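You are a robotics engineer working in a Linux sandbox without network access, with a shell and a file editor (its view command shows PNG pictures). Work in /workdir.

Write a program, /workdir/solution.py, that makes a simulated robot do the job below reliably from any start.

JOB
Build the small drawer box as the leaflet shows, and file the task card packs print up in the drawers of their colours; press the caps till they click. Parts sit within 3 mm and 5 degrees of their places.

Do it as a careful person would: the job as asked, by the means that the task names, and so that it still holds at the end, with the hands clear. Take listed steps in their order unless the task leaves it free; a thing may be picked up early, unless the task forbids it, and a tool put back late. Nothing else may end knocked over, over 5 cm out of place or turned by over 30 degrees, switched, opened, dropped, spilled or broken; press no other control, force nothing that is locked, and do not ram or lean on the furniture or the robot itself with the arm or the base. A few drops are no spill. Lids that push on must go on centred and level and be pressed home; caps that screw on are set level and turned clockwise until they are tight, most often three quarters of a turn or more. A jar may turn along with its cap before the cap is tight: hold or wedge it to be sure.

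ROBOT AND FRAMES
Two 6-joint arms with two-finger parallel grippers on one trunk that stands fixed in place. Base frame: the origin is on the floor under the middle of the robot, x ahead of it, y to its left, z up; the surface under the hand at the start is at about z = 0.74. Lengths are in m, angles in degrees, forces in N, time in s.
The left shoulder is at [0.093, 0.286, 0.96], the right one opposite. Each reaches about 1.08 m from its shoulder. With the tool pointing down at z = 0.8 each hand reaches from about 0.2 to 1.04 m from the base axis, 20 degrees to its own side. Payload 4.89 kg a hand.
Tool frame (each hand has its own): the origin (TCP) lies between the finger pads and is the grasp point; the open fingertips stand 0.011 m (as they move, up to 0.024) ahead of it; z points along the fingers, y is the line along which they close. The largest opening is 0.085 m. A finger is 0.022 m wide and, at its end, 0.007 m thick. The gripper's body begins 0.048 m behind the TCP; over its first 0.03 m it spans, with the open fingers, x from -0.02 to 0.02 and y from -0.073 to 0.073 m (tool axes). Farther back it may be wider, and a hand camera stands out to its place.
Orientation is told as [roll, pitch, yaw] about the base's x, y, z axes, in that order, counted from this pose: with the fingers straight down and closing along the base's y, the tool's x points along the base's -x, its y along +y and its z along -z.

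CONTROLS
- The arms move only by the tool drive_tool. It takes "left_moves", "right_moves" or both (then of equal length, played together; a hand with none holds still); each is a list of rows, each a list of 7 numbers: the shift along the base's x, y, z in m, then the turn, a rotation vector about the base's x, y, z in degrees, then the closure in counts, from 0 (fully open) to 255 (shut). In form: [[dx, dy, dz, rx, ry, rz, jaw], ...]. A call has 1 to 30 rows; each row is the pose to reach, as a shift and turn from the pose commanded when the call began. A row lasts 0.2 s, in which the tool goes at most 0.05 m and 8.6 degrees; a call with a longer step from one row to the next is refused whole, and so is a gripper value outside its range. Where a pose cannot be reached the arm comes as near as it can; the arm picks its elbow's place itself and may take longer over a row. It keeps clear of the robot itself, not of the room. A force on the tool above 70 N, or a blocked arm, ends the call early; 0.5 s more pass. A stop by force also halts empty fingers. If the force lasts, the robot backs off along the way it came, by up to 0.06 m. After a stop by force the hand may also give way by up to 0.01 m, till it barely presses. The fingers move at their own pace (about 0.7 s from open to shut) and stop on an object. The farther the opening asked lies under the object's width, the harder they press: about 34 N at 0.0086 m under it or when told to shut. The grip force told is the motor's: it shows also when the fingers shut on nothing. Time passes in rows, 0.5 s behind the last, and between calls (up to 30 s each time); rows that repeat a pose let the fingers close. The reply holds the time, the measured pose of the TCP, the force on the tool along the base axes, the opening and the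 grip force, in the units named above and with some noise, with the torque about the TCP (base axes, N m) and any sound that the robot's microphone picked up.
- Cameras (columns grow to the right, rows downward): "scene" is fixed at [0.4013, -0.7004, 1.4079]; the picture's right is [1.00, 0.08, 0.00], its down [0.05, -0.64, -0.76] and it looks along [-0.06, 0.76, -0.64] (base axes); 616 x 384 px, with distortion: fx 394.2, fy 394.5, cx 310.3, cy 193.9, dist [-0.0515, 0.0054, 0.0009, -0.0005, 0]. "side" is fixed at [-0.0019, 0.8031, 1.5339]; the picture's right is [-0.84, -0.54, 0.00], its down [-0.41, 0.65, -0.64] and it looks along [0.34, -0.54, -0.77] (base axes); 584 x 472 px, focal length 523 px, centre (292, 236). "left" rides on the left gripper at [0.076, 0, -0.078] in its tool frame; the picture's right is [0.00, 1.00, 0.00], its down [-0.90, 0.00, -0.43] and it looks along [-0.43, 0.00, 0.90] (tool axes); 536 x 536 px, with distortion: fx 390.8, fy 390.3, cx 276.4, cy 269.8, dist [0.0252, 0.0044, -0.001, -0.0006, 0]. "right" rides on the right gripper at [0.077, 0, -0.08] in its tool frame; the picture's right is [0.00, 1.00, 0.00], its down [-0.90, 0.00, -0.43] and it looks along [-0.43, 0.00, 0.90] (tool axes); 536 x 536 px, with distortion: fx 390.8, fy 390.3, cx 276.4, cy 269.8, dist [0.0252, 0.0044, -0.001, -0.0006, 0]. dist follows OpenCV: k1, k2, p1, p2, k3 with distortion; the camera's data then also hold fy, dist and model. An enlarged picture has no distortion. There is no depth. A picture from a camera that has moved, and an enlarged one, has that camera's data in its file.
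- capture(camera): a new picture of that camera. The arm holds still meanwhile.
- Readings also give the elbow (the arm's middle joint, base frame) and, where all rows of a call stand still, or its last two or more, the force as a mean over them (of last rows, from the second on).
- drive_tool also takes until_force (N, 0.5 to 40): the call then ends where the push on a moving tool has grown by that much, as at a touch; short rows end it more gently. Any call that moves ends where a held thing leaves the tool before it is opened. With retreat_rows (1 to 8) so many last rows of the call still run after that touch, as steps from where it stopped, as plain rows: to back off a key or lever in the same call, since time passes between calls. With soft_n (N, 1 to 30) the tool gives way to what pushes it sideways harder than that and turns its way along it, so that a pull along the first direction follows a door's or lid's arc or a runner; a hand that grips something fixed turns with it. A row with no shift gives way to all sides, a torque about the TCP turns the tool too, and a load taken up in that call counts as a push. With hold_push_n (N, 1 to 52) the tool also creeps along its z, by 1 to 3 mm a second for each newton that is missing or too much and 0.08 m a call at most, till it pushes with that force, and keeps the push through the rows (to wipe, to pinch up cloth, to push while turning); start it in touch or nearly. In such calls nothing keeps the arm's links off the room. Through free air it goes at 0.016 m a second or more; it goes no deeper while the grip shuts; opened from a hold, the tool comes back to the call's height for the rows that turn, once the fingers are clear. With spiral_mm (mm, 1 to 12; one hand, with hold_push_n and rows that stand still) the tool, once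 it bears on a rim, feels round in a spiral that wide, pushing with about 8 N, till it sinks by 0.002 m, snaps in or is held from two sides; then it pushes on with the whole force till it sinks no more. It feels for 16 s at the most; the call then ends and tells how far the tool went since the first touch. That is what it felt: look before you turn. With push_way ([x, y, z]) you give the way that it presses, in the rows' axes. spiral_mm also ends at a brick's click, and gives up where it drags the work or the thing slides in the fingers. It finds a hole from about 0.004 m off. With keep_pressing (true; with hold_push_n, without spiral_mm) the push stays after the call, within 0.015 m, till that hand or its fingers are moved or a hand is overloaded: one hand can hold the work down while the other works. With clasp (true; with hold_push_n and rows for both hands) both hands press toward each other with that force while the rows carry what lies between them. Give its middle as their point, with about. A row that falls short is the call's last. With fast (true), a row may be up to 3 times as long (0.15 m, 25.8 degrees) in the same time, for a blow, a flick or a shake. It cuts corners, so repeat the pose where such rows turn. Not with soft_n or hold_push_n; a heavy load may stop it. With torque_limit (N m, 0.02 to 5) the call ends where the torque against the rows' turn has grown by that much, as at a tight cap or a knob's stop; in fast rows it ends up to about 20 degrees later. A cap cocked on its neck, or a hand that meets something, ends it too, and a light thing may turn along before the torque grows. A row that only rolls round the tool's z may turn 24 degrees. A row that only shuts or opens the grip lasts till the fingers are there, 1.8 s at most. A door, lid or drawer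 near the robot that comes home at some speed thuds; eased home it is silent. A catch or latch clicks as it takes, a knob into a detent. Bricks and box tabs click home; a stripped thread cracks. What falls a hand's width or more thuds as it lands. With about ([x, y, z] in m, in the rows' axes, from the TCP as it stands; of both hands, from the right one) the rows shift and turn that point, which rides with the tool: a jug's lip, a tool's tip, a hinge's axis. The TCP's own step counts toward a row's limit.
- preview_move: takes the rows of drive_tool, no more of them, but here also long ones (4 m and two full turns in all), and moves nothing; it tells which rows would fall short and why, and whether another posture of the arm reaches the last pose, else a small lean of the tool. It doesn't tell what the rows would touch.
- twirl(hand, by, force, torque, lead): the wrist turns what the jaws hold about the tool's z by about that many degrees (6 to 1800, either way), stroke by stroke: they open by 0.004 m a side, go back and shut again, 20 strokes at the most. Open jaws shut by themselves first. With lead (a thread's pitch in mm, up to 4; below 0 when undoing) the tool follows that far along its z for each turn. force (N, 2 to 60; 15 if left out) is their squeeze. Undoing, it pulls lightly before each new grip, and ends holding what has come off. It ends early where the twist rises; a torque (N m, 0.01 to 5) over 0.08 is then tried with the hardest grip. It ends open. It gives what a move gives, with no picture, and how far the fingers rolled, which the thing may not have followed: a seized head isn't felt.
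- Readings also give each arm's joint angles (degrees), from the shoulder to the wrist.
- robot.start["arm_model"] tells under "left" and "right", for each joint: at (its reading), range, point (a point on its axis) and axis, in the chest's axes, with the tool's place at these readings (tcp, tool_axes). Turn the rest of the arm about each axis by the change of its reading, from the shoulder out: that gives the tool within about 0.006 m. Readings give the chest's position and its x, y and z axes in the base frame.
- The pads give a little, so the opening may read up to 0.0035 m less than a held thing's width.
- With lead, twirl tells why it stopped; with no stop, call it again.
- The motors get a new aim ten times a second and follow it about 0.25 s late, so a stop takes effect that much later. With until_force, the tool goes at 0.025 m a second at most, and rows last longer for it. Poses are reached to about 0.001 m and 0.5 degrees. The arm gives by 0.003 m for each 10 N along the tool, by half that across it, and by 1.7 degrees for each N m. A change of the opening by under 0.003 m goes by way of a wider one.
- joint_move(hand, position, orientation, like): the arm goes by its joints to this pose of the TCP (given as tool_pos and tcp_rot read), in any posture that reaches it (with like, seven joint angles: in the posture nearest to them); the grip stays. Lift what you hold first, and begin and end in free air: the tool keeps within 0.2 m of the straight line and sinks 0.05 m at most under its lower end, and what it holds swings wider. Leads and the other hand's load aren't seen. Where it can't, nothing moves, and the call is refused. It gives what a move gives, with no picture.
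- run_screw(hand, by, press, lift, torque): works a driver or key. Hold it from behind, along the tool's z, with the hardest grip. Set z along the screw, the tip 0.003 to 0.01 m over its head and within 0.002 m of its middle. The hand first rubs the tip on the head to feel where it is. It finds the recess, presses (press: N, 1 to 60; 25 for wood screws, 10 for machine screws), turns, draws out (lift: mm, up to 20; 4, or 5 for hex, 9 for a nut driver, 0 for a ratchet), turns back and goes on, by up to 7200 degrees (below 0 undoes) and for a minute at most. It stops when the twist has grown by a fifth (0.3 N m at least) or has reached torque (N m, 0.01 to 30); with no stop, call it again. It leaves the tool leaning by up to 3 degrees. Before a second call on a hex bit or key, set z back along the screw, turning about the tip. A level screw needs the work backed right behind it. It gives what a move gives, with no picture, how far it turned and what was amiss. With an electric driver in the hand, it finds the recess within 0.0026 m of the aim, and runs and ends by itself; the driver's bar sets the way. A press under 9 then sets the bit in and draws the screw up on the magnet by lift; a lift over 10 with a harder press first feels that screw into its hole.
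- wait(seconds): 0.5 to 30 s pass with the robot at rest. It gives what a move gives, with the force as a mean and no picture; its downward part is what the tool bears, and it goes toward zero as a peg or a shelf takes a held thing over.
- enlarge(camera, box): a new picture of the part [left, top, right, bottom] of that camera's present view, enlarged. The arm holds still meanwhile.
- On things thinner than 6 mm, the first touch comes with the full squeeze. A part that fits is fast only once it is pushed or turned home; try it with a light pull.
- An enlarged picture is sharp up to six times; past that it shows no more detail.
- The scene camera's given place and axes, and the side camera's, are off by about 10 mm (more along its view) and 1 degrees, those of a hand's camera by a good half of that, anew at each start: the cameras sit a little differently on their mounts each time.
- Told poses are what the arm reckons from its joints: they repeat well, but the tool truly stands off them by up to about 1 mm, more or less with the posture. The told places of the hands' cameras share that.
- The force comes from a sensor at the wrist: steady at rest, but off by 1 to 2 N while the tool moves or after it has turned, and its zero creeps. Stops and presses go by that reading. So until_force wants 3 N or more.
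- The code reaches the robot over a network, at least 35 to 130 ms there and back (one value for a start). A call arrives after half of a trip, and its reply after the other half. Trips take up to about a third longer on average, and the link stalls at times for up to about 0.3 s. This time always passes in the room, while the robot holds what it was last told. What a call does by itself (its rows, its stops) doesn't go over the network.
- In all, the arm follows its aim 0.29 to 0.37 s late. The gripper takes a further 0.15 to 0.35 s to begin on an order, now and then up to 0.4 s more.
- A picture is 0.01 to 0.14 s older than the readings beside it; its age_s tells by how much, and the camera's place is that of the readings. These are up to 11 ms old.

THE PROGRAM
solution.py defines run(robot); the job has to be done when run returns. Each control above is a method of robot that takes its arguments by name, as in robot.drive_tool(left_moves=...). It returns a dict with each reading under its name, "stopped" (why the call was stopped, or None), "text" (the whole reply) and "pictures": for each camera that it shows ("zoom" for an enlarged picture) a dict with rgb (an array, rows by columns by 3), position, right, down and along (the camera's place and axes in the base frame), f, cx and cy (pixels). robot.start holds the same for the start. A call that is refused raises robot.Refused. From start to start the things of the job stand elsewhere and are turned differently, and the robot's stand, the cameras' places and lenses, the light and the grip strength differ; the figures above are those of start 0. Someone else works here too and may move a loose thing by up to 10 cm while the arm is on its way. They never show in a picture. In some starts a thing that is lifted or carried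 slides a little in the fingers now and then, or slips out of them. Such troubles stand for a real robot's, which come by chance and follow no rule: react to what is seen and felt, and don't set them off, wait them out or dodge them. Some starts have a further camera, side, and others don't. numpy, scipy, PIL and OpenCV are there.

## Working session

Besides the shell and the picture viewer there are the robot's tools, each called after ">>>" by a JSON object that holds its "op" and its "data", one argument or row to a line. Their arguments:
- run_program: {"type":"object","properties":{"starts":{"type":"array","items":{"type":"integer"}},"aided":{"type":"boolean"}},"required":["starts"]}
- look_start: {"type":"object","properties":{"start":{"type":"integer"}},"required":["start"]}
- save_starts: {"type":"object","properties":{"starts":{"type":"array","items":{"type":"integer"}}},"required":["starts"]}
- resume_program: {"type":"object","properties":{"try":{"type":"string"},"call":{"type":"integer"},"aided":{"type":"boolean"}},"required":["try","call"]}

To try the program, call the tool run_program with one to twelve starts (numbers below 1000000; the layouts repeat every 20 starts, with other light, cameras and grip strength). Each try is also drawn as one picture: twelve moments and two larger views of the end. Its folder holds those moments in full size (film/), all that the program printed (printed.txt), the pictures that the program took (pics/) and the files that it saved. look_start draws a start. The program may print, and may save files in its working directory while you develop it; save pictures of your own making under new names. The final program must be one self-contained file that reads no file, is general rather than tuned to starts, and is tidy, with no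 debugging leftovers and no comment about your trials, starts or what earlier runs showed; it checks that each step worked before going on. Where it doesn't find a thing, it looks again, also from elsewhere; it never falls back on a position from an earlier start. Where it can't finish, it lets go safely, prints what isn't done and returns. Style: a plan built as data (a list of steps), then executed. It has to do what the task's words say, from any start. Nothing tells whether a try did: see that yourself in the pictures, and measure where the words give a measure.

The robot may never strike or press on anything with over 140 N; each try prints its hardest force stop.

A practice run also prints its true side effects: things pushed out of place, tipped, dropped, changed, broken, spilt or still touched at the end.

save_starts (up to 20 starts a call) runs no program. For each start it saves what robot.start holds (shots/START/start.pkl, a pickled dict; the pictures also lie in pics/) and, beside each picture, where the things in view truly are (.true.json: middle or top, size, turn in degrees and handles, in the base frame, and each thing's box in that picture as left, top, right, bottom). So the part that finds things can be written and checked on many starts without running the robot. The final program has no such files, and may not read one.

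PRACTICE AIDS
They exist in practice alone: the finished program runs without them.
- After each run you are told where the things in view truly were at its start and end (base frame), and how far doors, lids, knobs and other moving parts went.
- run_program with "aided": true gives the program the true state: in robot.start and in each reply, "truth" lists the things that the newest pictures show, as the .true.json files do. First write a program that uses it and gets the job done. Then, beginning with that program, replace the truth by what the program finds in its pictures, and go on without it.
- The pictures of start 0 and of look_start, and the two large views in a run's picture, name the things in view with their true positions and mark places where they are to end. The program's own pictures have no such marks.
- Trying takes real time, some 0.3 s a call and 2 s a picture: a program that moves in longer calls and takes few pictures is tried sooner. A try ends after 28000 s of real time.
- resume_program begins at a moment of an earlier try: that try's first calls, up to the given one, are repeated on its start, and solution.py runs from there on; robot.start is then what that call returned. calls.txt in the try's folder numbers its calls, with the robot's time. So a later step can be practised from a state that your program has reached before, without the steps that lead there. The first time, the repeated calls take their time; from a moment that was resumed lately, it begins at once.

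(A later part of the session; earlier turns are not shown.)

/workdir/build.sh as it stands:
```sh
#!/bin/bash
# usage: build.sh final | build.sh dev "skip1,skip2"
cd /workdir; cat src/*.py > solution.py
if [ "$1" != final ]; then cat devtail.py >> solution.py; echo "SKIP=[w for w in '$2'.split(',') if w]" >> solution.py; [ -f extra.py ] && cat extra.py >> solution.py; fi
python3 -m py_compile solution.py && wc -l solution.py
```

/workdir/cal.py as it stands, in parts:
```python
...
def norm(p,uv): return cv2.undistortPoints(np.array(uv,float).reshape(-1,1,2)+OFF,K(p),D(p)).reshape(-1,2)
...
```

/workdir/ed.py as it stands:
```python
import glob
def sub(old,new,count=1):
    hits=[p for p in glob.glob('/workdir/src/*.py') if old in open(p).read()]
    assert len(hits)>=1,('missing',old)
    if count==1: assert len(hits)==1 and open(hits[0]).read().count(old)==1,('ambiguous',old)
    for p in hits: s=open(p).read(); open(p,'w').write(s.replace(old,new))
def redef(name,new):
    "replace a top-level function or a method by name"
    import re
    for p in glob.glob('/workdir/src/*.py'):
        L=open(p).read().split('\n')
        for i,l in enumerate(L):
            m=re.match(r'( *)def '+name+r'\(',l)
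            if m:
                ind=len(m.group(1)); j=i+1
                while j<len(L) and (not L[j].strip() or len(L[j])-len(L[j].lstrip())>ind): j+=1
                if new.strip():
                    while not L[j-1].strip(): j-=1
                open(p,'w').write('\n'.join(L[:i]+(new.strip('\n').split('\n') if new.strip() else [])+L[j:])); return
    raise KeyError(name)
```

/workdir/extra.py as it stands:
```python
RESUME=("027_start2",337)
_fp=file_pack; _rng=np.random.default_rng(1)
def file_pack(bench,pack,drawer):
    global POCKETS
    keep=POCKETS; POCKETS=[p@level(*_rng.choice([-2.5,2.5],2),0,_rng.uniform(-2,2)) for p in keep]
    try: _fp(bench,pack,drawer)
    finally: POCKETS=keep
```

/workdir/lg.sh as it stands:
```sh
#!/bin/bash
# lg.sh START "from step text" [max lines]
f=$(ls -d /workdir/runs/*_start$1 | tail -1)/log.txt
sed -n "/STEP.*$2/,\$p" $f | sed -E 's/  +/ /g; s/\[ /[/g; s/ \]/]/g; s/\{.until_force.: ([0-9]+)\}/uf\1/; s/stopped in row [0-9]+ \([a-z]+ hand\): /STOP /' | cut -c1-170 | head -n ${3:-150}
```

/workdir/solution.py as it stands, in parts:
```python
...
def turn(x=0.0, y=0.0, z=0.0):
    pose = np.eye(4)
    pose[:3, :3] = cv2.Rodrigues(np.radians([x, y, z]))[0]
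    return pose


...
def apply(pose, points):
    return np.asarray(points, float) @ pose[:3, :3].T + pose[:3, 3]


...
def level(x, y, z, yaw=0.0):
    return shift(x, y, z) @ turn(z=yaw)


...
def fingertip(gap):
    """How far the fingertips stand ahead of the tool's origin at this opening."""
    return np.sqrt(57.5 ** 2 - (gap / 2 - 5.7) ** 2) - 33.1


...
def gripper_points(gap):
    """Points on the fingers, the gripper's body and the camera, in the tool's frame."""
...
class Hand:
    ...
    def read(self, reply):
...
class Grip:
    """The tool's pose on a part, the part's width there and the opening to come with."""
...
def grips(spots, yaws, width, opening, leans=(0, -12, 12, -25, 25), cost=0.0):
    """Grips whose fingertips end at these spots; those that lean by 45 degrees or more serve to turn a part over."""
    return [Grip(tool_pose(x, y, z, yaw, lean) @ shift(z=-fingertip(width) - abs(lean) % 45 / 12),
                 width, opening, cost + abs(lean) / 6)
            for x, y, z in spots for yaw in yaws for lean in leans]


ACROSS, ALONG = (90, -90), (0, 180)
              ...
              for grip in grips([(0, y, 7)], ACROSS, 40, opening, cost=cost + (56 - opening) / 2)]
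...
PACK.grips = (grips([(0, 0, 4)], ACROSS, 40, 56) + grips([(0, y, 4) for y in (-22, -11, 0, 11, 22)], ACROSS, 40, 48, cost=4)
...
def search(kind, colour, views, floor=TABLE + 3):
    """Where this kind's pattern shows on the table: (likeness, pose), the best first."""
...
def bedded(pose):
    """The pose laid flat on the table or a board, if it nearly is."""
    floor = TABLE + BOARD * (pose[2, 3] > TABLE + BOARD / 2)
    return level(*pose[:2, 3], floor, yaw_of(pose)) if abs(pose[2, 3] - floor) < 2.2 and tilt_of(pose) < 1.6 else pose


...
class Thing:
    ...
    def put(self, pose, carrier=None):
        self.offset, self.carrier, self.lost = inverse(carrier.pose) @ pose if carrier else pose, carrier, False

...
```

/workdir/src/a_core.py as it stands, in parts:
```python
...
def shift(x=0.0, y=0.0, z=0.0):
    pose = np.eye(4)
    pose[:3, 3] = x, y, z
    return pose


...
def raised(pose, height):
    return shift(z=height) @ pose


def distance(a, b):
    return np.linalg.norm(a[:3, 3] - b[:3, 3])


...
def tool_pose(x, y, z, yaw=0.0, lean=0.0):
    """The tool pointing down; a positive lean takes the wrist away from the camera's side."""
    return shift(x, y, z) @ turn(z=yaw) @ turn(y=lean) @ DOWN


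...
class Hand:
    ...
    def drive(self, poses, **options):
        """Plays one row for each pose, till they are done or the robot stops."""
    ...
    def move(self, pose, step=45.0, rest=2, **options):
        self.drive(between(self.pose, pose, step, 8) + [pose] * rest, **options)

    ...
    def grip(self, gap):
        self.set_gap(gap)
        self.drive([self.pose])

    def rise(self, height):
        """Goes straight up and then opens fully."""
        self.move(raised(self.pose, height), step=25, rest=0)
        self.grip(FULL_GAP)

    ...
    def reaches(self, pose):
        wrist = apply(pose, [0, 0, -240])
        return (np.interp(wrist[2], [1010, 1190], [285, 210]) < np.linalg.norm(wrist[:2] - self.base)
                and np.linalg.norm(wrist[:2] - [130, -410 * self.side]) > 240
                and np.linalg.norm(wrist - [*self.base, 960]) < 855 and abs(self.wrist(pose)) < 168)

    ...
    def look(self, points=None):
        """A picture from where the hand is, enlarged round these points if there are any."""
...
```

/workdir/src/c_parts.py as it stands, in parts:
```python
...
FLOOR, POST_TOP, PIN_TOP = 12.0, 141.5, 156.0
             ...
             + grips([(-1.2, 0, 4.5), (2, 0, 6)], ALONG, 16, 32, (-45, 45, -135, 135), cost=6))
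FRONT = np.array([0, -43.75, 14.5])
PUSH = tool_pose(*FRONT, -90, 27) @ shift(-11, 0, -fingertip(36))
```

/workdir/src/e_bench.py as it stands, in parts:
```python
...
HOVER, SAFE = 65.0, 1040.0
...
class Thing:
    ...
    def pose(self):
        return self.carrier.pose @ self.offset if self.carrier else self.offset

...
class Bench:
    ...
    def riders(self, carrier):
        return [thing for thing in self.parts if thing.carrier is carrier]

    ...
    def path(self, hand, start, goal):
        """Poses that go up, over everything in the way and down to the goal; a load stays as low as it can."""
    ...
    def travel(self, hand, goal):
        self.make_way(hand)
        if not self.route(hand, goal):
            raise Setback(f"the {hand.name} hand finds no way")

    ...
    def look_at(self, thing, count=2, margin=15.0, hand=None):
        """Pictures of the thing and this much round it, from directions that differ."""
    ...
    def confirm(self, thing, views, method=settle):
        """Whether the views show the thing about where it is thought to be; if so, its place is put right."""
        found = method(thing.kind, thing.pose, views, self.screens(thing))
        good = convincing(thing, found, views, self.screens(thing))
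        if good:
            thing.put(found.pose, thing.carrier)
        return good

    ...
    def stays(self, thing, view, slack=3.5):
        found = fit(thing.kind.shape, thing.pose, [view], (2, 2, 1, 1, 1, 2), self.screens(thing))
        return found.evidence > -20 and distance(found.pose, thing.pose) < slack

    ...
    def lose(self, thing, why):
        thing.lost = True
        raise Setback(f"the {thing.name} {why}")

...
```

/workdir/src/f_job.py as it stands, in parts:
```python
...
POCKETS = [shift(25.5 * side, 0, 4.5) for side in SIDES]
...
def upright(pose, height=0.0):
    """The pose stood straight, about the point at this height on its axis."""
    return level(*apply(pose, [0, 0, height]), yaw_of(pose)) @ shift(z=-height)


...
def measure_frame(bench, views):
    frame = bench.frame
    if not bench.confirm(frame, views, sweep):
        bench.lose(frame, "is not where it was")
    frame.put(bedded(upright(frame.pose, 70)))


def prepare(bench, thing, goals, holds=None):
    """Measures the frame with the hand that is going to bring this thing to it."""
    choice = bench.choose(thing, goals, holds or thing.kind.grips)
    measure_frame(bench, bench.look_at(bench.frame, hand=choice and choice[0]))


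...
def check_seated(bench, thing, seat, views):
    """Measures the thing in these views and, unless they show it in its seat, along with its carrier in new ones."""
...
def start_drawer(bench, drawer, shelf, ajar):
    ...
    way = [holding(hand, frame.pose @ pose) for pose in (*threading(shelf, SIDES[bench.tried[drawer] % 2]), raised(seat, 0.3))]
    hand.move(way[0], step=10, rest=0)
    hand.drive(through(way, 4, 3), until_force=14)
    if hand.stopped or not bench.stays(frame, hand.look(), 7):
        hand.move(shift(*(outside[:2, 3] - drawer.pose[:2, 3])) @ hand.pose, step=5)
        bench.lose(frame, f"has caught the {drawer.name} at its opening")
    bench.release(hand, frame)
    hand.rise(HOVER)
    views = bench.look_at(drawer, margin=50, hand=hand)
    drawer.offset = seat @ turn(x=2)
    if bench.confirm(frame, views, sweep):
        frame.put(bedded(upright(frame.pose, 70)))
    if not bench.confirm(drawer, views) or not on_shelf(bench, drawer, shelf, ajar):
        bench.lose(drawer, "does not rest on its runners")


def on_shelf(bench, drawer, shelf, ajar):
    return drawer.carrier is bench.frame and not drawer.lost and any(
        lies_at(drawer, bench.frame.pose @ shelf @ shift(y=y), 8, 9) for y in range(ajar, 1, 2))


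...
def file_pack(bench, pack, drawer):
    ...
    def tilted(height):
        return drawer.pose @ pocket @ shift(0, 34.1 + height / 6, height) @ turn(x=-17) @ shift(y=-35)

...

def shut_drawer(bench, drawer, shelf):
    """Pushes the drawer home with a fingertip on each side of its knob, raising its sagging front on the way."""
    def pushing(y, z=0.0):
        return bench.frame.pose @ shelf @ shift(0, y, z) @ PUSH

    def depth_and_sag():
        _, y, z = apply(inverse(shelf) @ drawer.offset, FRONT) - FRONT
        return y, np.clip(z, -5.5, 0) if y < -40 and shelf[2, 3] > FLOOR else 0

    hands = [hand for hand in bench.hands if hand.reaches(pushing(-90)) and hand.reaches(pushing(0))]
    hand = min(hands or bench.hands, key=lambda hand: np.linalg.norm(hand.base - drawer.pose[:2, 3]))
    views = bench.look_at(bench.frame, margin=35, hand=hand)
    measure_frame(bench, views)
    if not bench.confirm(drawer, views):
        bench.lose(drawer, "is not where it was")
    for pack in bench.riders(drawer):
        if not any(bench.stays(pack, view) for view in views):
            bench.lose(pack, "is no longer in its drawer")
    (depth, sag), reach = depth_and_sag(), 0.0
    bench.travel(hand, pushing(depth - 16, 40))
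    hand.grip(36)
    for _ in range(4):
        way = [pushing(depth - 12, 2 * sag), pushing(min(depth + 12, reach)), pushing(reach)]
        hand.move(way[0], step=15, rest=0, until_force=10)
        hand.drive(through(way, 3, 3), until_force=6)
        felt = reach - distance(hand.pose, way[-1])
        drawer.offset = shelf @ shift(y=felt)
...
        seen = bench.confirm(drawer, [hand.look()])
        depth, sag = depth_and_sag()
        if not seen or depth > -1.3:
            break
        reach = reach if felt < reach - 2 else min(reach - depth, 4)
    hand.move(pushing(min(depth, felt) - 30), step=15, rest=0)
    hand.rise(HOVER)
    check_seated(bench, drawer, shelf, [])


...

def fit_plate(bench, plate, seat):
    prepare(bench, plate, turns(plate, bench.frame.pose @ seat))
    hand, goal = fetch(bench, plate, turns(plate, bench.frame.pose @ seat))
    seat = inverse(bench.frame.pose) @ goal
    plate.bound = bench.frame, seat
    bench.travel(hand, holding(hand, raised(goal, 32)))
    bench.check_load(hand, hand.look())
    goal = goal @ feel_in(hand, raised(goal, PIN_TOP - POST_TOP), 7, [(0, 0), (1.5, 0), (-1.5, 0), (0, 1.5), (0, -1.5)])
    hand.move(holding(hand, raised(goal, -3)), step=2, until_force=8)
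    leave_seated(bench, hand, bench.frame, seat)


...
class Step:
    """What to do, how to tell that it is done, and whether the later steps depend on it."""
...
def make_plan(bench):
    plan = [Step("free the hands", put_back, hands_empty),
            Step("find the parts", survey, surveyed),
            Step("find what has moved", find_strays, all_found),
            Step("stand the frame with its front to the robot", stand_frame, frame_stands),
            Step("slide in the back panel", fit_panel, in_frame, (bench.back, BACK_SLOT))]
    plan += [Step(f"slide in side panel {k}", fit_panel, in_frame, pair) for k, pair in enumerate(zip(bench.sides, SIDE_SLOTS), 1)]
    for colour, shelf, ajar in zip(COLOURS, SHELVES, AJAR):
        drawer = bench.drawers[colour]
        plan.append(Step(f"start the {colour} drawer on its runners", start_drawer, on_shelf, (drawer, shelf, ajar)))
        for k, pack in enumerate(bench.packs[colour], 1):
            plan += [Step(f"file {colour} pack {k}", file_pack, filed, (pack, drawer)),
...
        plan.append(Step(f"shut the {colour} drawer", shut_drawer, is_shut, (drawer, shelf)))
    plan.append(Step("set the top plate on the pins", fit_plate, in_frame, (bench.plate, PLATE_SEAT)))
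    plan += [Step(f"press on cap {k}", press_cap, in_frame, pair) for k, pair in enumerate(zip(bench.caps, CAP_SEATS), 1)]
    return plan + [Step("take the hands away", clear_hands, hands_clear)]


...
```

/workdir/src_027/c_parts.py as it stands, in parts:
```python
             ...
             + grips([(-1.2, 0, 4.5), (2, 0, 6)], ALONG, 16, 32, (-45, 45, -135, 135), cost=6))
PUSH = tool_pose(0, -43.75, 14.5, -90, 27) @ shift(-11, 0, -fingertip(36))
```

```bash
cd /workdir && cat tr.py; ./lg.sh 2 "shut the yellow" 36 | grep -E "fit|shut"; python3 tr.py 030_start2 "yellow" 22 23 24 25 26 27 28
```

```text
# tr.py RUN words views... : truth at these views
import sys,pickle,glob
R=sorted(glob.glob(f'/workdir/runs/{sys.argv[1]}'))[-1]
for n in sys.argv[3:]:
    t=pickle.load(open(f'{R}/v/{n}.pkl','rb'))['truth']
    for x in t or []:
        if any(w in x['name'] for w in sys.argv[2].split(',')): print(n,x['name'],{k:v for k,v in x.items() if k not in('name','box','boxes','size')})
STEP shut the yellow drawer t=324 cpu=17 call=145
 fit57 sweep frame x1 s=0.91 n=1294 d=[0.8 -1.3 -0.1 -0.2 -0.1 0.1] at [488.3 98.9 739.9]
 fit58 shut_drawer drawer v[26, 25] s=0.93 n=683 d=[-0.5 0.7 0.7 -0.7 0. -0.2] at [431.9 99.2 784.]
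 fit59 stays pack v[25] s=0.88 n=207 d=[-0.6 0.7 1.1 0.2 -0.1 0.1] at [431.4 75.2 789.4]
 fit60 stays pack v[25] s=0.96 n=177 d=[0. -0.1 -0.1 -0.1 -0.1 -0.1] at [431.2 124.1 788.2]
 #155 shut_drawer l [350.7 99.3 855.7] F[0.5 -0.5 -2.1] g35.2 
 #156 shut_drawer l [354.7 98.7 806.9] F[-0.1 -0.1 0.1] g35.2 uf10 
 #157 shut_drawer l [372.7 99.1 812.7] F[0. 0.2 -0.8] g35.2 uf6 STOP the force on the tool changed by as much as was asked; the c 
 #158 shut_drawer l [359.8 99.2 814.2] F[0. -0.2 -0.9] g35.6 
 fit61 shut_drawer drawer v[27] s=0.95 n=250 d=[0.1 2.7 -0.8 3.4 0. -0.3] at [439.4 98.9 784.2]
 #160 shut_drawer l [363.4 98.5 808.5] F[-0.6 0.1 0.6] g35.2 uf10 
 #161 shut_drawer l [424.2 99. 815.8] F[-0.3 -0.1 -0.8] g35.6 uf6 
 #162 shut_drawer l [411.8 99.1 814.6] F[0.7 -0.3 -0.1] g35.6 
 fit62 shut_drawer drawer v[28] s=0.90 n=236 d=[-0.1 0.6 -0.2 1. -0.5 -0.3] at [488.4 99.2 784.8]
 #164 shut_drawer l [394. 99.4 815.3] F[0.1 -0.3 -0.3] g35.6 
 fit63 check_seated frame v[29, 30, 31] s=0.96 n=2027 d=[0. 1.2 0.2 0. -0.1 -0.1] at [489.7 99. 740.2]
 fit64 <lambda> drawer v[29, 30, 31] s=0.89 n=834 d=[-0.5 -1. 0.1 0.2 0.1 -0.3] at [488.7 99.5 785.3]
 fit65 <lambda> drawer v[29, 30, 31] s=0.89 n=834 d=[-0.4 -0.8 0.3 -0.8 0.6 -0.] at [488.7 99.5 785.3]
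 fit66 check_seated drawer v[29, 30, 31] s=0.88 n=834 d=[-0.5 -1. 0.2 0.3 0.1 -0.3] at [488.7 99.6 785.3]
 SEAT shut the yellow drawer [-0.5 -1. 45.2 0.3 0.1 -0.3]
 fit67 sweep frame x1 s=0.95 n=1422 d=[0.4 -0.7 -0.6 -0.1 -0. -0.1] at [489. 98.6 739.6]
 fit68 close_look drawer v[34] s=0.90 n=398 d=[-0. 0.4 0.3 0.6 0.2 0.1] at [661.8 424.2 739.4]
22 yellow card drawer {'centre': [0.423, 0.099, 0.797], 'yaw': -90.0, 'tilt': 4, 'foot_top_z': [0.779, 0.815]}
22 yellow task card pack {'centre': [0.431, 0.074, 0.797], 'yaw': -90.0, 'tilt': 4, 'foot_top_z': [0.785, 0.808]}
22 yellow task card pack {'centre': [0.432, 0.122, 0.797], 'yaw': -90.0, 'tilt': 4, 'foot_top_z': [0.785, 0.808]}
23 yellow card drawer {'centre': [0.423, 0.099, 0.797], 'yaw': -90.0, 'tilt': 4, 'foot_top_z': [0.779, 0.815]}
23 yellow task card pack {'centre': [0.431, 0.074, 0.797], 'yaw': -90.0, 'tilt': 4, 'foot_top_z': [0.785, 0.808]}
23 yellow task card pack {'centre': [0.432, 0.122, 0.797], 'yaw': -90.0, 'tilt': 4, 'foot_top_z': [0.785, 0.808]}
24 yellow card drawer {'centre': [0.423, 0.099, 0.797], 'yaw': -90.0, 'tilt': 5, 'foot_top_z': [0.779, 0.815]}
24 yellow task card pack {'centre': [0.431, 0.075, 0.797], 'yaw': -91.0, 'tilt': 5, 'foot_top_z': [0.785, 0.808]}
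24 yellow task card pack {'centre': [0.431, 0.124, 0.797], 'yaw': -90.0, 'tilt': 5, 'foot_top_z': [0.785, 0.808]}
25 yellow card drawer {'centre': [0.423, 0.099, 0.797], 'yaw': -90.0, 'tilt': 5, 'foot_top_z': [0.779, 0.815]}
25 yellow task card pack {'centre': [0.431, 0.075, 0.797], 'yaw': -91.0, 'tilt': 5, 'foot_top_z': [0.785, 0.808]}
25 yellow task card pack {'centre': [0.431, 0.124, 0.797], 'yaw': -90.0, 'tilt': 5, 'foot_top_z': [0.785, 0.808]}
26 yellow card drawer {'centre': [0.423, 0.099, 0.797], 'yaw': -90.0, 'tilt': 5, 'foot_top_z': [0.779, 0.815]}
26 yellow task card pack {'centre': [0.431, 0.075, 0.797], 'yaw': -91.0, 'tilt': 5, 'foot_top_z': [0.785, 0.808]}
26 yellow task card pack {'centre': [0.431, 0.124, 0.797], 'yaw': -90.0, 'tilt': 5, 'foot_top_z': [0.785, 0.808]}
27 yellow card drawer {'centre': [0.43, 0.099, 0.798], 'yaw': -90.0, 'tilt': 3, 'foot_top_z': [0.781, 0.815]}
27 yellow task card pack {'centre': [0.438, 0.075, 0.797], 'yaw': -91.0, 'tilt': 3, 'foot_top_z': [0.786, 0.808]}
27 yellow task card pack {'centre': [0.438, 0.124, 0.797], 'yaw': -90.0, 'tilt': 3, 'foot_top_z': [0.786, 0.809]}
28 yellow card drawer {'centre': [0.479, 0.099, 0.799], 'yaw': -90.0, 'tilt': 0, 'foot_top_z': [0.785, 0.813]}
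28 yellow task card pack {'centre': [0.485, 0.075, 0.798], 'yaw': -92.0, 'tilt': 0, 'foot_top_z': [0.789, 0.807]}
28 yellow task card pack {'centre': [0.485, 0.124, 0.798], 'yaw': -88.0, 'tilt': 0, 'foot_top_z': [0.789, 0.807]}
```

```bash
cd /workdir && python3 tr.py 028_start2 "pink" 50 51 52 56 58 | cut -c1-110; grep -E "fit.*shut_drawer|shut_drawer.*until" runs/027_start3/log.txt | cut -c1-120; python3 tr.py 027_start3 "yellow" 76 79 90 91 92 93| cut -c1-110
```

```text
50 pink card drawer {'centre': [0.422, 0.1, 0.83], 'yaw': -90.0, 'tilt': 5, 'foot_top_z': [0.812, 0.848]}
50 pink task card pack {'centre': [0.428, 0.122, 0.829], 'yaw': -91.0, 'tilt': 5, 'foot_top_z': [0.818, 0.841]
50 pink task card pack {'centre': [0.428, 0.072, 0.829], 'yaw': -88.0, 'tilt': 5, 'foot_top_z': [0.818, 0.841]
51 pink card drawer {'centre': [0.427, 0.1, 0.831], 'yaw': -90.0, 'tilt': 4, 'foot_top_z': [0.813, 0.848]}
51 pink task card pack {'centre': [0.433, 0.122, 0.83], 'yaw': -91.0, 'tilt': 4, 'foot_top_z': [0.819, 0.841]}
51 pink task card pack {'centre': [0.433, 0.072, 0.83], 'yaw': -88.0, 'tilt': 4, 'foot_top_z': [0.819, 0.841]}
52 pink card drawer {'centre': [0.433, 0.1, 0.831], 'yaw': -90.0, 'tilt': 3, 'foot_top_z': [0.814, 0.848]}
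52 pink task card pack {'centre': [0.438, 0.122, 0.83], 'yaw': -91.0, 'tilt': 3, 'foot_top_z': [0.819, 0.841]}
52 pink task card pack {'centre': [0.438, 0.072, 0.83], 'yaw': -88.0, 'tilt': 3, 'foot_top_z': [0.819, 0.841]}
56 pink card drawer {'centre': [0.433, 0.1, 0.831], 'yaw': -90.0, 'tilt': 3, 'foot_top_z': [0.814, 0.848]}
56 pink task card pack {'centre': [0.438, 0.122, 0.83], 'yaw': -91.0, 'tilt': 3, 'foot_top_z': [0.819, 0.841]}
56 pink task card pack {'centre': [0.438, 0.072, 0.83], 'yaw': -88.0, 'tilt': 3, 'foot_top_z': [0.819, 0.841]}
58 pink card drawer {'centre': [0.48, 0.1, 0.832], 'yaw': -90.0, 'tilt': 0, 'foot_top_z': [0.818, 0.846]}
58 pink task card pack {'centre': [0.483, 0.122, 0.831], 'yaw': -90.0, 'tilt': 0, 'foot_top_z': [0.822, 0.84]}
58 pink task card pack {'centre': [0.484, 0.072, 0.831], 'yaw': -90.0, 'tilt': 0, 'foot_top_z': [0.822, 0.84]}
    #262 shut_drawer l [542.2 196.1 782.8] F[-0.8  0.3 -0.6] g35.6 {'until_force': 5}   
  fit236 shut_drawer drawer v[55] s=0.91 n=189 d=[ 0.2  0.2 -0.3 -0.6 -0.4 -0.2] at [605.6 194.7 751.7]
    #371 shut_drawer l [483.6 196.9 814.8] F[ 0.2  0.3 -0.9] g36.0 {'until_force': 5} stopped in row 7 (left hand): the 
  fit259 shut_drawer drawer v[77] s=0.97 n=226 d=[ 0.4  4.8 -1.1  4.  -0.2  0.1] at [552.4 195.7 783.9]
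    #374 shut_drawer l [487.3 197.4 815. ] F[ 0.4  0.  -0.1] g36.0 {'until_force': 5} stopped in row 8 (left hand): the 
  fit260 shut_drawer drawer v[78] s=0.98 n=226 d=[ 0.4  2.2 -0.8  3.8 -0.1 -0.1] at [553.5 195.6 784.2]
    #377 shut_drawer l [489.3 196.4 815.5] F[0.1 0.7 0.5] g36.0 {'until_force': 5} stopped in row 7 (left hand): the for
  fit261 shut_drawer drawer v[79] s=0.98 n=228 d=[-0.   2.6 -0.9  3.4 -0.   0.1] at [555.9 196.1 784.1]
    #410 shut_drawer l [542.7 196.5 815.1] F[ 0.   1.1 -0.6] g35.6 {'until_force': 5}   
  fit273 shut_drawer drawer v[87] s=0.88 n=190 d=[-0.5  0.6 -0.5 -0.2  0.1 -0.2] at [606.5 195.7 784.5]
    #549 shut_drawer l [486.3 197.  848.3] F[0.1 0.1 0.5] g36.0 {'until_force': 5} stopped in row 8 (left hand): the for
  fit302 shut_drawer drawer v[116] s=0.98 n=226 d=[ 0.7  4.3 -1.2  3.8 -0.1 -0.2] at [554.6 195.3 816.8]
    #552 shut_drawer l [489.8 196.8 847.1] F[ 0.  -0.4 -0.4] g36.0 {'until_force': 5} stopped in row 8 (left hand): the 
  fit303 shut_drawer drawer v[117] s=0.92 n=244 d=[ 0.8  2.  -1.1  2.9 -0.5 -0.2] at [555.8 195.1 816.9]
    #555 shut_drawer l [544.6 195.7 848. ] F[-1.9  0.9  0. ] g36.0 {'until_force': 5} stopped in row 25 (left hand): the
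  fit304 shut_drawer drawer v[118] s=0.94 n=195 d=[ 0.7 -0.4  0.1 -0.5  0.2 -0. ] at [608.2 194.5 818.1]
    #661 shut_drawer l [541.8 195.7 880.4] F[-1.3  0.3 -0.6] g36.4 {'until_force': 5}   
  fit334 shut_drawer drawer v[140] s=0.96 n=291 d=[ 0.8 -0.2 -0.2 -0.  -0.   0.1] at [605.3 194.4 850.8]
76 yellow card drawer {'centre': [0.539, 0.196, 0.797], 'yaw': -90.0, 'tilt': 5, 'foot_top_z': [0.779, 0.815]}
76 yellow task card pack {'centre': [0.548, 0.222, 0.797], 'yaw': -91.0, 'tilt': 5, 'foot_top_z': [0.785, 0.80
76 yellow task card pack {'centre': [0.547, 0.171, 0.797], 'yaw': -91.0, 'tilt': 5, 'foot_top_z': [0.785, 0.80
79 yellow card drawer {'centre': [0.547, 0.196, 0.798], 'yaw': -91.0, 'tilt': 4, 'foot_top_z': [0.781, 0.815]}
79 yellow task card pack {'centre': [0.556, 0.222, 0.797], 'yaw': -91.0, 'tilt': 4, 'foot_top_z': [0.786, 0.80
79 yellow task card pack {'centre': [0.555, 0.172, 0.797], 'yaw': -91.0, 'tilt': 4, 'foot_top_z': [0.786, 0.80
90 yellow card drawer {'centre': [0.598, 0.196, 0.799], 'yaw': -91.0, 'tilt': 0, 'foot_top_z': [0.785, 0.813]}
90 yellow task card pack {'centre': [0.605, 0.221, 0.798], 'yaw': -89.0, 'tilt': 0, 'foot_top_z': [0.789, 0.80
90 yellow task card pack {'centre': [0.604, 0.172, 0.798], 'yaw': -93.0, 'tilt': 0, 'foot_top_z': [0.789, 0.80
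91 yellow card drawer {'centre': [0.598, 0.196, 0.799], 'yaw': -91.0, 'tilt': 0, 'foot_top_z': [0.785, 0.813]}
91 yellow task card pack {'centre': [0.605, 0.221, 0.798], 'yaw': -89.0, 'tilt': 0, 'foot_top_z': [0.789, 0.80
91 yellow task card pack {'centre': [0.604, 0.172, 0.798], 'yaw': -93.0, 'tilt': 0, 'foot_top_z': [0.789, 0.80
92 yellow card drawer {'centre': [0.598, 0.196, 0.799], 'yaw': -91.0, 'tilt': 0, 'foot_top_z': [0.785, 0.813]}
92 yellow task card pack {'centre': [0.605, 0.221, 0.798], 'yaw': -89.0, 'tilt': 0, 'foot_top_z': [0.789, 0.80
92 yellow task card pack {'centre': [0.604, 0.172, 0.798], 'yaw': -93.0, 'tilt': 0, 'foot_top_z': [0.789, 0.80
93 yellow card drawer {'centre': [0.598, 0.196, 0.799], 'yaw': -91.0, 'tilt': 0, 'foot_top_z': [0.785, 0.813]}
93 yellow task card pack {'centre': [0.605, 0.221, 0.798], 'yaw': -89.0, 'tilt': 0, 'foot_top_z': [0.789, 0.80
93 yellow task card pack {'centre': [0.604, 0.172, 0.798], 'yaw': -93.0, 'tilt': 0, 'foot_top_z': [0.789, 0.80
```

```bash
cd /workdir && cat > /tmp/e.py <<'EOF'
import sys; sys.path.insert(0,'/workdir')
from ed import *
redef('shut_drawer','''
def shut_drawer(bench, drawer, shelf):
    """Pushes the drawer home with a fingertip on each side of its knob; they rise on the way, or the sagging drawer would jam."""
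    def pushing(y):
        z = np.interp(y, [-66, -41, 0], [-15, 5, 7]) if shelf[2, 3] > FLOOR else 0
        return bench.frame.pose @ shelf @ shift(0, y, z) @ PUSH

    def depth():
        return drawer.offset[1, 3]

    hands = [hand for hand in bench.hands if hand.reaches(pushing(-90)) and hand.reaches(pushing(0))]
    hand = min(hands or bench.hands, key=lambda hand: np.linalg.norm(hand.base - drawer.pose[:2, 3]))
    views = bench.look_at(bench.frame, margin=35, hand=hand)
    measure_frame(bench, views)
    if not bench.confirm(drawer, views):
        bench.lose(drawer, "is not where it was")
    for pack in bench.riders(drawer):
        if not any(bench.stays(pack, view) for view in views):
            bench.lose(pack, "is no longer in its drawer")
    bench.travel(hand, raised(pushing(depth() - 16), 50))
    hand.grip(36)
    hand.move(pushing(depth() - 12), step=15, rest=0, until_force=10)
    reach = 0.0
    for _ in range(4):
        hand.drive([*map(pushing, np.arange(depth() - 10, reach, 1.8)), *[pushing(reach)] * 3], until_force=6)
        felt = reach - distance(hand.pose, pushing(reach))
        drawer.offset = shelf @ shift(y=felt)
        hand.move(pushing(felt - 12), rest=0)
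        if not bench.confirm(drawer, [hand.look()]) or depth() > -1.3:
            break
        reach = reach if felt < reach - 2 else min(reach - depth(), 4)
    hand.move(pushing(felt - 30), step=15, rest=0)
    hand.rise(HOVER)
    check_seated(bench, drawer, shelf, [])
''')
sub("FRONT = np.array([0, -43.75, 14.5])\nPUSH = tool_pose(*FRONT, -90, 27)","PUSH = tool_pose(0, -43.75, 14.5, -90, 27)")
EOF
python3 /tmp/e.py; echo 'RESUME=("027_start5",371)' > extra.py; ./build.sh dev "plate,cap,blue"
```

```text
2005 solution.py
```

>>> {"op": "resume_program", "data": {
  "try": "027_start5",
  "call": 371,
  "aided": true
}}

```text
start 5: the program ran to its end; ended at 894 s after 152 calls; force stops 0; side effects: none; picture: runs/031_start5/film.png
truly, at the start (base frame, m): drawer box frame middle [0.438, 0.086, 0.818], turned -53.0 degrees; side panel middle [0.527, -0.071, 0.81], turned -86.0 degrees; side panel middle [0.533, -0.151, 0.81], turned -86.0 degrees; back panel middle [0.53, -0.109, 0.81], turned -86.0 degrees; green card drawer middle [0.466, 0.28, 0.76], turned -90.0 degrees; green task card pack middle [0.436, -0.18, 0.755], turned -148.0 degrees; green task card pack middle [0.287, 0.046, 0.749], turned -129.0 degrees; yellow card drawer middle [0.32, 0.425, 0.76], turned -173.0 degrees; yellow task card pack middle [0.348, -0.079, 0.755], turned 41.0 degrees; yellow task card pack middle [0.45, -0.309, 0.755], turned -170.0 degrees; pink card drawer middle [0.466, 0.43, 0.76], turned -90.0 degrees; pink task card pack middle [0.363, -0.27, 0.755], turned 110.0 degrees; pink task card pack middle [0.595, 0.052, 0.749], turned 3.0 degrees; blue card drawer middle [0.341, 0.28, 0.76], turned -90.0 degrees; blue task card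 pack middle [0.258, -0.216, 0.752], turned 11.0 degrees; blue task card pack middle [0.372, -0.389, 0.752], turned 63.0 degrees
truly, at the end (base frame, m): drawer box frame middle [0.517, 0.097, 0.818], turned -91.0 degrees; side panel middle [0.518, 0.151, 0.816], turned -91.0 degrees; side panel middle [0.516, 0.043, 0.816], turned 89.0 degrees; back panel middle [0.565, 0.097, 0.816], turned -1.0 degrees; green card drawer middle [0.509, 0.098, 0.766], turned -91.0 degrees; green task card pack middle [0.515, 0.073, 0.765], turned -92.0 degrees; green task card pack middle [0.517, 0.123, 0.765], turned -89.0 degrees; yellow card drawer middle [0.508, 0.097, 0.799], turned -91.0 degrees; yellow task card pack middle [0.513, 0.072, 0.798], turned -93.0 degrees; yellow task card pack middle [0.514, 0.121, 0.798], turned -89.0 degrees; pink card drawer middle [0.509, 0.098, 0.832], turned -91.0 degrees; pink task card pack middle [0.512, 0.072, 0.831], turned -92.0 degrees; pink task card pack middle [0.513, 0.123, 0.831], turned -88.0 degrees; blue card drawer middle [0.341, 0.28, 0.76], turned -90.0 degrees; blue task card pack middle [0.258, -0.216, 0.752], turned 11.0 degrees; blue task card pack middle [0.372, -0.389, 0.752], turned 63.0 degrees
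The box is built and the packs are filed.
```

```bash
cd /workdir && grep -E "SEAT|shut_drawer.*until_force': 6" runs/031_start5/log.txt | cut -c1-130
```

```text
  SEAT centre yellow pack 1 [25.1 -0.   4.4 -0.  -0.  -0.7]
    #28 shut_drawer l [436.8  97.  821.5] F[-1.1  0.3 -0.3] g35.6 {'until_force': 6}   
    #29 shut_drawer l [452.4  97.2 821.8] F[-0.9  0.2  0.4] g35.6 {'until_force': 6}   
  SEAT shut the yellow drawer [ 0.6 -0.6 45.6 -0.1  0.1  0.2]
  SEAT start the pink drawer on its runners [ -0.1 -57.7  76.6   4.   -0.1   0.7]
  SEAT file pink pack 1 [25.9 -1.8  4.4 -0.   0.   1. ]
  SEAT file pink pack 2 [-25.5  -1.8   4.3   0.   -0.    0.7]
    #135 shut_drawer l [436.3  99.1 854.6] F[-1.3  0.2  0.3] g36.0 {'until_force': 6}   
    #136 shut_drawer l [452.6  99.1 855.7] F[-1.2 -0.1  0. ] g36.0 {'until_force': 6}   
  SEAT shut the pink drawer [-0.3 -0.1 78.3 -0.3 -0.3 -0.4]
```

```bash
cd /workdir && ./build.sh dev "plate,cap,blue,pink,centre" && python3 - <<'EOF'
s=open('solution.py').read()
s=s.replace("        hand.drive([*map(pushing, np.arange(depth() - 10, reach, 1.8)), *[pushing(reach)] * 3], until_force=6)","        hand.drive(map(pushing, np.arange(depth() - 8, -5, 10)))\n        hand.move(pushing(reach),step=3,until_force=6)")
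open('solution.py','w').write(s)
EOF
python3 tr.py 031_start5 "yellow" 0 | cut -c1-100
```

```text
2005 solution.py
0 yellow card drawer {'centre': [0.45, 0.096, 0.797], 'yaw': -89.0, 'tilt': 5, 'foot_top_z': [0.779,
0 yellow task card pack {'centre': [0.46, 0.073, 0.797], 'yaw': -91.0, 'tilt': 5, 'foot_top_z': [0.7
0 yellow task card pack {'centre': [0.458, 0.121, 0.797], 'yaw': -89.0, 'tilt': 5, 'foot_top_z': [0.
```

>>> {"op": "resume_program", "data": {
  "try": "027_start5",
  "call": 371,
  "aided": true
}}

```text
start 5: the program ran to its end; ended at 689 s after 34 calls; force stops 0; side effects: none; picture: runs/032_start5/film.png
truly, at the start (base frame, m): drawer box frame middle [0.438, 0.086, 0.818], turned -53.0 degrees; side panel middle [0.527, -0.071, 0.81], turned -86.0 degrees; side panel middle [0.533, -0.151, 0.81], turned -86.0 degrees; back panel middle [0.53, -0.109, 0.81], turned -86.0 degrees; green card drawer middle [0.466, 0.28, 0.76], turned -90.0 degrees; green task card pack middle [0.436, -0.18, 0.755], turned -148.0 degrees; green task card pack middle [0.287, 0.046, 0.749], turned -129.0 degrees; yellow card drawer middle [0.32, 0.425, 0.76], turned -173.0 degrees; yellow task card pack middle [0.348, -0.079, 0.755], turned 41.0 degrees; yellow task card pack middle [0.45, -0.309, 0.755], turned -170.0 degrees; pink card drawer middle [0.466, 0.43, 0.76], turned -90.0 degrees; pink task card pack middle [0.363, -0.27, 0.755], turned 110.0 degrees; pink task card pack middle [0.595, 0.052, 0.749], turned 3.0 degrees; blue card drawer middle [0.341, 0.28, 0.76], turned -90.0 degrees; blue task card pack middle [0.258, -0.216, 0.752], turned 11.0 degrees; blue task card pack middle [0.372, -0.389, 0.752], turned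 63.0 degrees
truly, at the end (base frame, m): drawer box frame middle [0.517, 0.097, 0.818], turned -91.0 degrees; side panel middle [0.518, 0.151, 0.816], turned -90.0 degrees; side panel middle [0.517, 0.042, 0.816], turned 90.0 degrees; back panel middle [0.565, 0.097, 0.816], turned -1.0 degrees; green card drawer middle [0.509, 0.098, 0.766], turned -91.0 degrees; yellow card drawer middle [0.509, 0.096, 0.799], turned -91.0 degrees; yellow task card pack middle [0.518, 0.072, 0.798], turned -92.0 degrees; yellow task card pack middle [0.518, 0.121, 0.798], turned -90.0 degrees; pink card drawer middle [0.466, 0.43, 0.76], turned -90.0 degrees; pink task card pack middle [0.363, -0.27, 0.755], turned 110.0 degrees; pink task card pack middle [0.724, 0.375, 0.749], turned 93.0 degrees; blue card drawer middle [0.341, 0.28, 0.76], turned -90.0 degrees; blue task card pack middle [0.258, -0.216, 0.752], turned 11.0 degrees; blue task card pack middle [0.372, -0.389, 0.752], turned 63.0 degrees; box top middle [0.609, -0.325, 0.76], turned 70.0 degrees; corner cap middle [0.622, 0.384, 0.747], turned 68.0 degrees
The box is built and the packs are filed.
```

```bash
cd /workdir && cat > /tmp/e.py <<'EOF'
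import sys; sys.path.insert(0,'/workdir')
from ed import *
redef('shut_drawer','''
def shut_drawer(bench, drawer, shelf):
    """Pushes the drawer home with a fingertip on each side of its knob.

    The fingers rise on the way, or the sagging drawer would jam; they go briskly, or the packs would creep.
    """
    def pushing(y):
        z = np.interp(y, [-66, -41, 0], [-14, 4, 6]) if shelf[2, 3] > FLOOR else 0
        return bench.frame.pose @ shelf @ shift(0, y, z) @ PUSH

    def depth():
        return drawer.offset[1, 3]

    hands = [hand for hand in bench.hands if hand.reaches(pushing(-90)) and hand.reaches(pushing(0))]
    hand = min(hands or bench.hands, key=lambda hand: np.linalg.norm(hand.base - drawer.pose[:2, 3]))
    measure_drawer(bench, drawer, hand)
    bench.travel(hand, raised(pushing(depth() - 16), 50))
    hand.grip(36)
    hand.move(pushing(depth() - 12), step=15, rest=0, until_force=10)
    reach = 0.0
    for _ in range(4):
        stations = [*np.arange(depth() - 8, reach - 6, 4.5), *(reach - short for short in (6, 4, 2, 1, 0, 0, 0))]
        hand.drive(map(pushing, stations), until_force=6)
        felt = reach - distance(hand.pose, pushing(reach))
        drawer.offset = shelf @ shift(y=felt)
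        hand.move(pushing(felt - 12), rest=0)
        if not bench.confirm(drawer, [hand.look()]) or depth() > -1.3:
            break
        reach = reach if felt < reach - 2 else min(reach - depth(), 4)
    hand.move(pushing(felt - 30), step=15, rest=0)
    hand.rise(HOVER)
    measure_drawer(bench, drawer, hand)
''')
sub("34.1 + height / 6","34.7 + height / 6")
sub('''def prepare(''','''def measure_drawer(bench, drawer, hand):
    """Measures the frame, the drawer in it and the packs in the drawer."""
    views = bench.look_at(drawer, margin=45, hand=hand)
    measure_frame(bench, views)
    for thing, method in ((drawer, settle), *((pack, settle_flat) for pack in bench.riders(drawer))):
        if not bench.confirm(thing, views, method):
            bench.lose(thing, "is not to be seen in its place")


def prepare(''')
sub('''    views = bench.look_at(drawer, margin=50, hand=hand)
    drawer.offset = seat @ turn(x=2)
    if bench.confirm(frame, views, sweep):
        frame.put(bedded(upright(frame.pose, 70)))
    if not bench.confirm(drawer, views) or not on_shelf(bench, drawer, shelf, ajar):
        bench.lose(drawer, "does not rest on its runners")
''','''    drawer.offset = seat @ turn(x=2)
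    measure_drawer(bench, drawer, hand)
''')
sub('''        for k, pack in enumerate(bench.packs[colour], 1):
            plan += [Step(f"file {colour} pack {k}", file_pack, filed, (pack, drawer)),
                     Step(f"centre {colour} pack {k}", centre_pack, centred, (pack, drawer), vital=False)]
        plan.append(Step(f"shut the {colour} drawer", shut_drawer, is_shut, (drawer, shelf)))
''','''        plan += [Step(f"file {colour} pack {k}", file_pack, filed, (pack, drawer)) for k, pack in packs]
        plan.append(Step(f"shut the {colour} drawer", shut_drawer, is_shut, (drawer, shelf)))
        plan += [Step(f"centre {colour} pack {k}", centre_pack, centred, (pack, drawer), vital=False) for k, pack in packs]
''')
sub("        drawer = bench.drawers[colour]\n","        drawer, packs = bench.drawers[colour], list(enumerate(bench.packs[colour], 1))\n")
sub('''TOUCHES = [grip for y in (0, -10, -20) for grip in grips([(0, y, 28)], ACROSS, 16, 16, cost=-y / 5)]''',
'''TOUCHES = [Grip(tool_pose(x, y, 27, -90, lean) @ shift(11 * np.sign(lean), 0, -fingertip(8)), 8, 8, abs(x) / 5 - y / 10)
           for x in (-6, 0, 6) for y in (0, -14, -27) for lean in (0, 25, 45)]''')
EOF
python3 /tmp/e.py; python3 - <<'EOF'
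import re
p='/workdir/src/f_job.py'; s=open(p).read()
m=re.search(r'def centre_pack\(.*?(?=def shut_drawer)',s,re.S); blk=m.group(0); s=s.replace(blk,''); s=s.replace('def fit_plate(',blk+'def fit_plate('); open(p,'w').write(s)
EOF
cat > extra.py <<'EOF'
RESUME=("027_start2",228)
_fp=file_pack; _rng=np.random.default_rng(1)
def file_pack(bench,pack,drawer):
    global POCKETS
    keep=POCKETS; POCKETS=[keep[0]@level(-2.5,-2,0,2),keep[1]]
    try: _fp(bench,pack,drawer)
    finally: POCKETS=keep
TRIES=3
EOF
./build.sh dev "plate,cap"; python3 - <<'EOF'
exec(open('/workdir/solution.py').read().split('# ======== dev')[0])
for g in TOUCHES[9:18]:
    p=apply(g.pose,gripper_points(8)); print(p[p[:,2].argmin()].round(1), apply(g.pose,[0,0,-200]).round(), apply(g.pose,[77,0,-80]).round())
EOF
```

```text
2015 solution.py
[  4. -11.  27.] [ -0.   0. 251.] [ -0.  77. 131.]
[ 4.  0. 27.] [  0. -85. 235.] [ -0.  36. 159.]
[ 4.  0. 27.] [   0. -151.  193.] [  0. -12. 163.]
[  4. -25.  27.] [ -0. -14. 251.] [ -0.  63. 131.]
[  4. -14.  27.] [  0. -99. 235.] [ -0.  22. 159.]
[  4. -14.  27.] [   0. -165.  193.] [  0. -26. 163.]
[  4. -38.  27.] [ -0. -27. 251.] [ -0.  50. 131.]
[  4. -27.  27.] [   0. -112.  235.] [ -0.   9. 159.]
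[  4. -27.  27.] [   0. -178.  193.] [  0. -39. 163.]
```

>>> {"op": "resume_program", "data": {
  "try": "027_start2",
  "call": 228,
  "aided": true
}}

```text
start 2: the program ran to its end; ended at 707 s after 149 calls; force stops 0; side effects: none; picture: runs/033_start2/film.png
truly, at the start (base frame, m): drawer box frame middle [0.472, 0.088, 0.818], turned -77.0 degrees; side panel middle [0.485, -0.074, 0.81], turned -90.0 degrees; side panel middle [0.485, -0.154, 0.81], turned -90.0 degrees; back panel middle [0.485, -0.112, 0.81], turned -90.0 degrees; green card drawer middle [0.416, 0.28, 0.76], turned -90.0 degrees; green task card pack middle [0.266, 0.073, 0.749], turned 122.0 degrees; green task card pack middle [0.524, -0.25, 0.755], turned 38.0 degrees; yellow card drawer middle [0.455, 0.476, 0.76], turned 94.0 degrees; yellow task card pack middle [0.302, -0.012, 0.749], turned 77.0 degrees; yellow task card pack middle [0.232, -0.434, 0.749], turned 150.0 degrees; pink card drawer middle [0.663, 0.432, 0.754], turned 174.0 degrees; pink task card pack middle [0.211, -0.274, 0.753], turned 11.0 degrees; pink task card pack middle [0.271, -0.075, 0.755], turned -87.0 degrees; blue card drawer middle [0.271, 0.237, 0.76], turned -19.0 degrees; blue task card pack middle [0.266, -0.193, 0.755], turned 83.0 degrees; blue task card pack middle [0.423, -0.239, 0.755], turned -79.0 degrees
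truly, at the end (base frame, m): drawer box frame middle [0.489, 0.099, 0.818], turned -90.0 degrees; side panel middle [0.489, 0.045, 0.816], turned 90.0 degrees; side panel middle [0.489, 0.153, 0.816], turned -90.0 degrees; back panel middle [0.537, 0.099, 0.816], turned 0.0 degrees; green card drawer middle [0.424, 0.099, 0.766], turned -90.0 degrees; green task card pack middle [0.266, 0.073, 0.749], turned 122.0 degrees; green task card pack middle [0.525, -0.249, 0.755], turned 39.0 degrees; yellow card drawer middle [0.455, 0.476, 0.76], turned 94.0 degrees; yellow task card pack middle [0.302, -0.012, 0.749], turned 77.0 degrees; yellow task card pack middle [0.232, -0.434, 0.749], turned 150.0 degrees; pink card drawer middle [0.663, 0.432, 0.754], turned 174.0 degrees; pink task card pack middle [0.211, -0.274, 0.753], turned 11.0 degrees; pink task card pack middle [0.271, -0.075, 0.755], turned -87.0 degrees; blue card drawer middle [0.271, 0.237, 0.76], turned -19.0 degrees; blue task card pack middle [0.266, -0.193, 0.755], turned 83.0 degrees; blue task card pack middle [0.423, -0.239, 0.755], turned -79.0 degrees
While trying to file green pack 1: the green drawer is in the way of the pack.
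While trying to file green pack 1: the green drawer is in the way of the pack.
While trying to file green pack 1: the green drawer is in the way of the pack.
Not done: file green pack 1; file green pack 2; shut the green drawer; centre green pack 1; centre green pack 2; start the yellow drawer on its runners; file yellow pack 1; file yellow pack 2; shut the yellow drawer; centre yellow pack 1; centre yellow pack 2; start the pink drawer on its runners; file pink pack 1; file pink pack 2; shut the pink drawer; centre pink pack 1; centre pink pack 2; start the blue drawer on its runners; file blue pack 1; file blue pack 2; shut the blue drawer; centre blue pack 1; centre blue pack 2.
```

```bash
cd /workdir && grep -E "FAIL|SEAT|shut_drawer.*until_force': 6|measure_drawer|settle_flat pack" runs/033_start2/log.txt | sed -E 's/  +/ /g' | cut -c1-130
```

```text
 FAIL file green pack 1 : Setback('the green drawer is in the way of the pack') ['file_pack:2013', 'file_pack:1741', 'lose:1335']
 FAIL file green pack 1 : Setback('the green drawer is in the way of the pack') ['file_pack:2013', 'file_pack:1741', 'lose:1335']
 FAIL file green pack 1 : Setback('the green drawer is in the way of the pack') ['file_pack:2013', 'file_pack:1741', 'lose:1335']
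```

```bash
cd /workdir && grep -E "file_pack|settle_flat|find_again" runs/033_start2/log.txt | sed -E 's/  +/ /g' | cut -c1-130; grep -E "fit.* measure pack" runs/033_start2/log.txt | head -2; grep -E "#.*file_pack" runs/027_start2/log.txt | head -3| sed -E 's/  +/ /g' | cut -c1-130
```

```text
 fit10 settle_flat drawer v[2] s=0.82 n=157 d=[-0.3 0.5 0. 0. -0. 1. ] at [431. 99.7 750.3]
 #20 file_pack r [408. 77.8 835.9] F[-0.8 0.9 2.1] g40.0 
 #21 file_pack r [408. 77.8 829.1] F[ 0.1 0.5 -0.6] g40.0 {'until_force': 6} 
 #22 file_pack r [408.2 76.2 813.2] F[ 0. -0.5 -0.2] g40.0 {'until_force': 4} stopped in row 6 (right hand): the force on the tool
 FAIL file green pack 1 : Setback('the green drawer is in the way of the pack') ['file_pack:2013', 'file_pack:1741', 'lose:1335']
 fit24 settle_flat drawer v[11] s=0.98 n=317 d=[-0.3 0.5 0. 0. -0. 0.2] at [431.1 99.1 751.9]
 #68 file_pack r [408.6 77.5 839.4] F[-1. -3.6 -6.5] g40.0 
 #69 file_pack r [408.1 77.4 832.2] F[ 0.1 -0.1 -0.3] g40.0 {'until_force': 6} 
 #70 file_pack r [408.1 76.7 815.5] F[-0.3 0.3 -0.4] g40.0 {'until_force': 4} stopped in row 7 (right hand): the force on the tool
 FAIL file green pack 1 : Setback('the green drawer is in the way of the pack') ['file_pack:2013', 'file_pack:1741', 'lose:1335']
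 fit38 settle_flat drawer v[20] s=0.84 n=158 d=[ 0.2 -0.3 -0.1 0. -0. 0.5] at [431.2 99.3 752.1]
 #115 file_pack r [408.8 77.1 839.3] F[-0.7 0.4 1.9] g40.0 
 #116 file_pack r [409.6 77.5 832.4] F[ 0.3 0. -0.4] g40.0 {'until_force': 6} 
 #117 file_pack r [408.9 76.5 816. ] F[-0.6 0.3 -0.2] g40.0 {'until_force': 4} stopped in row 6 (right hand): the force on the too
 FAIL file green pack 1 : Setback('the green drawer is in the way of the pack') ['file_pack:2013', 'file_pack:1741', 'lose:1335']
  fit3 measure pack v[2] s=1.00 n=141 d=[ 0.  -0.6  0.2 -0.1 -0.3  0.1] at [391.5  75.7 802.6]
  fit4 measure pack v[2] s=1.00 n=142 d=[ 0.  -1.3  3.1 -0.1 -0.3  0.1] at [391.6  75.7 802.5]
 #246 file_pack r [407.6 73. 836.3] F[-0.7 0.4 2.8] g40.0 
 #247 file_pack r [407.4 74.7 829.4] F[ 0.3 0.6 -0.6] g40.0 {'until_force': 6} 
 #248 file_pack r [407.3 72.6 802.7] F[0.1 0.1 0.4] g40.0 {'until_force': 4} 
```

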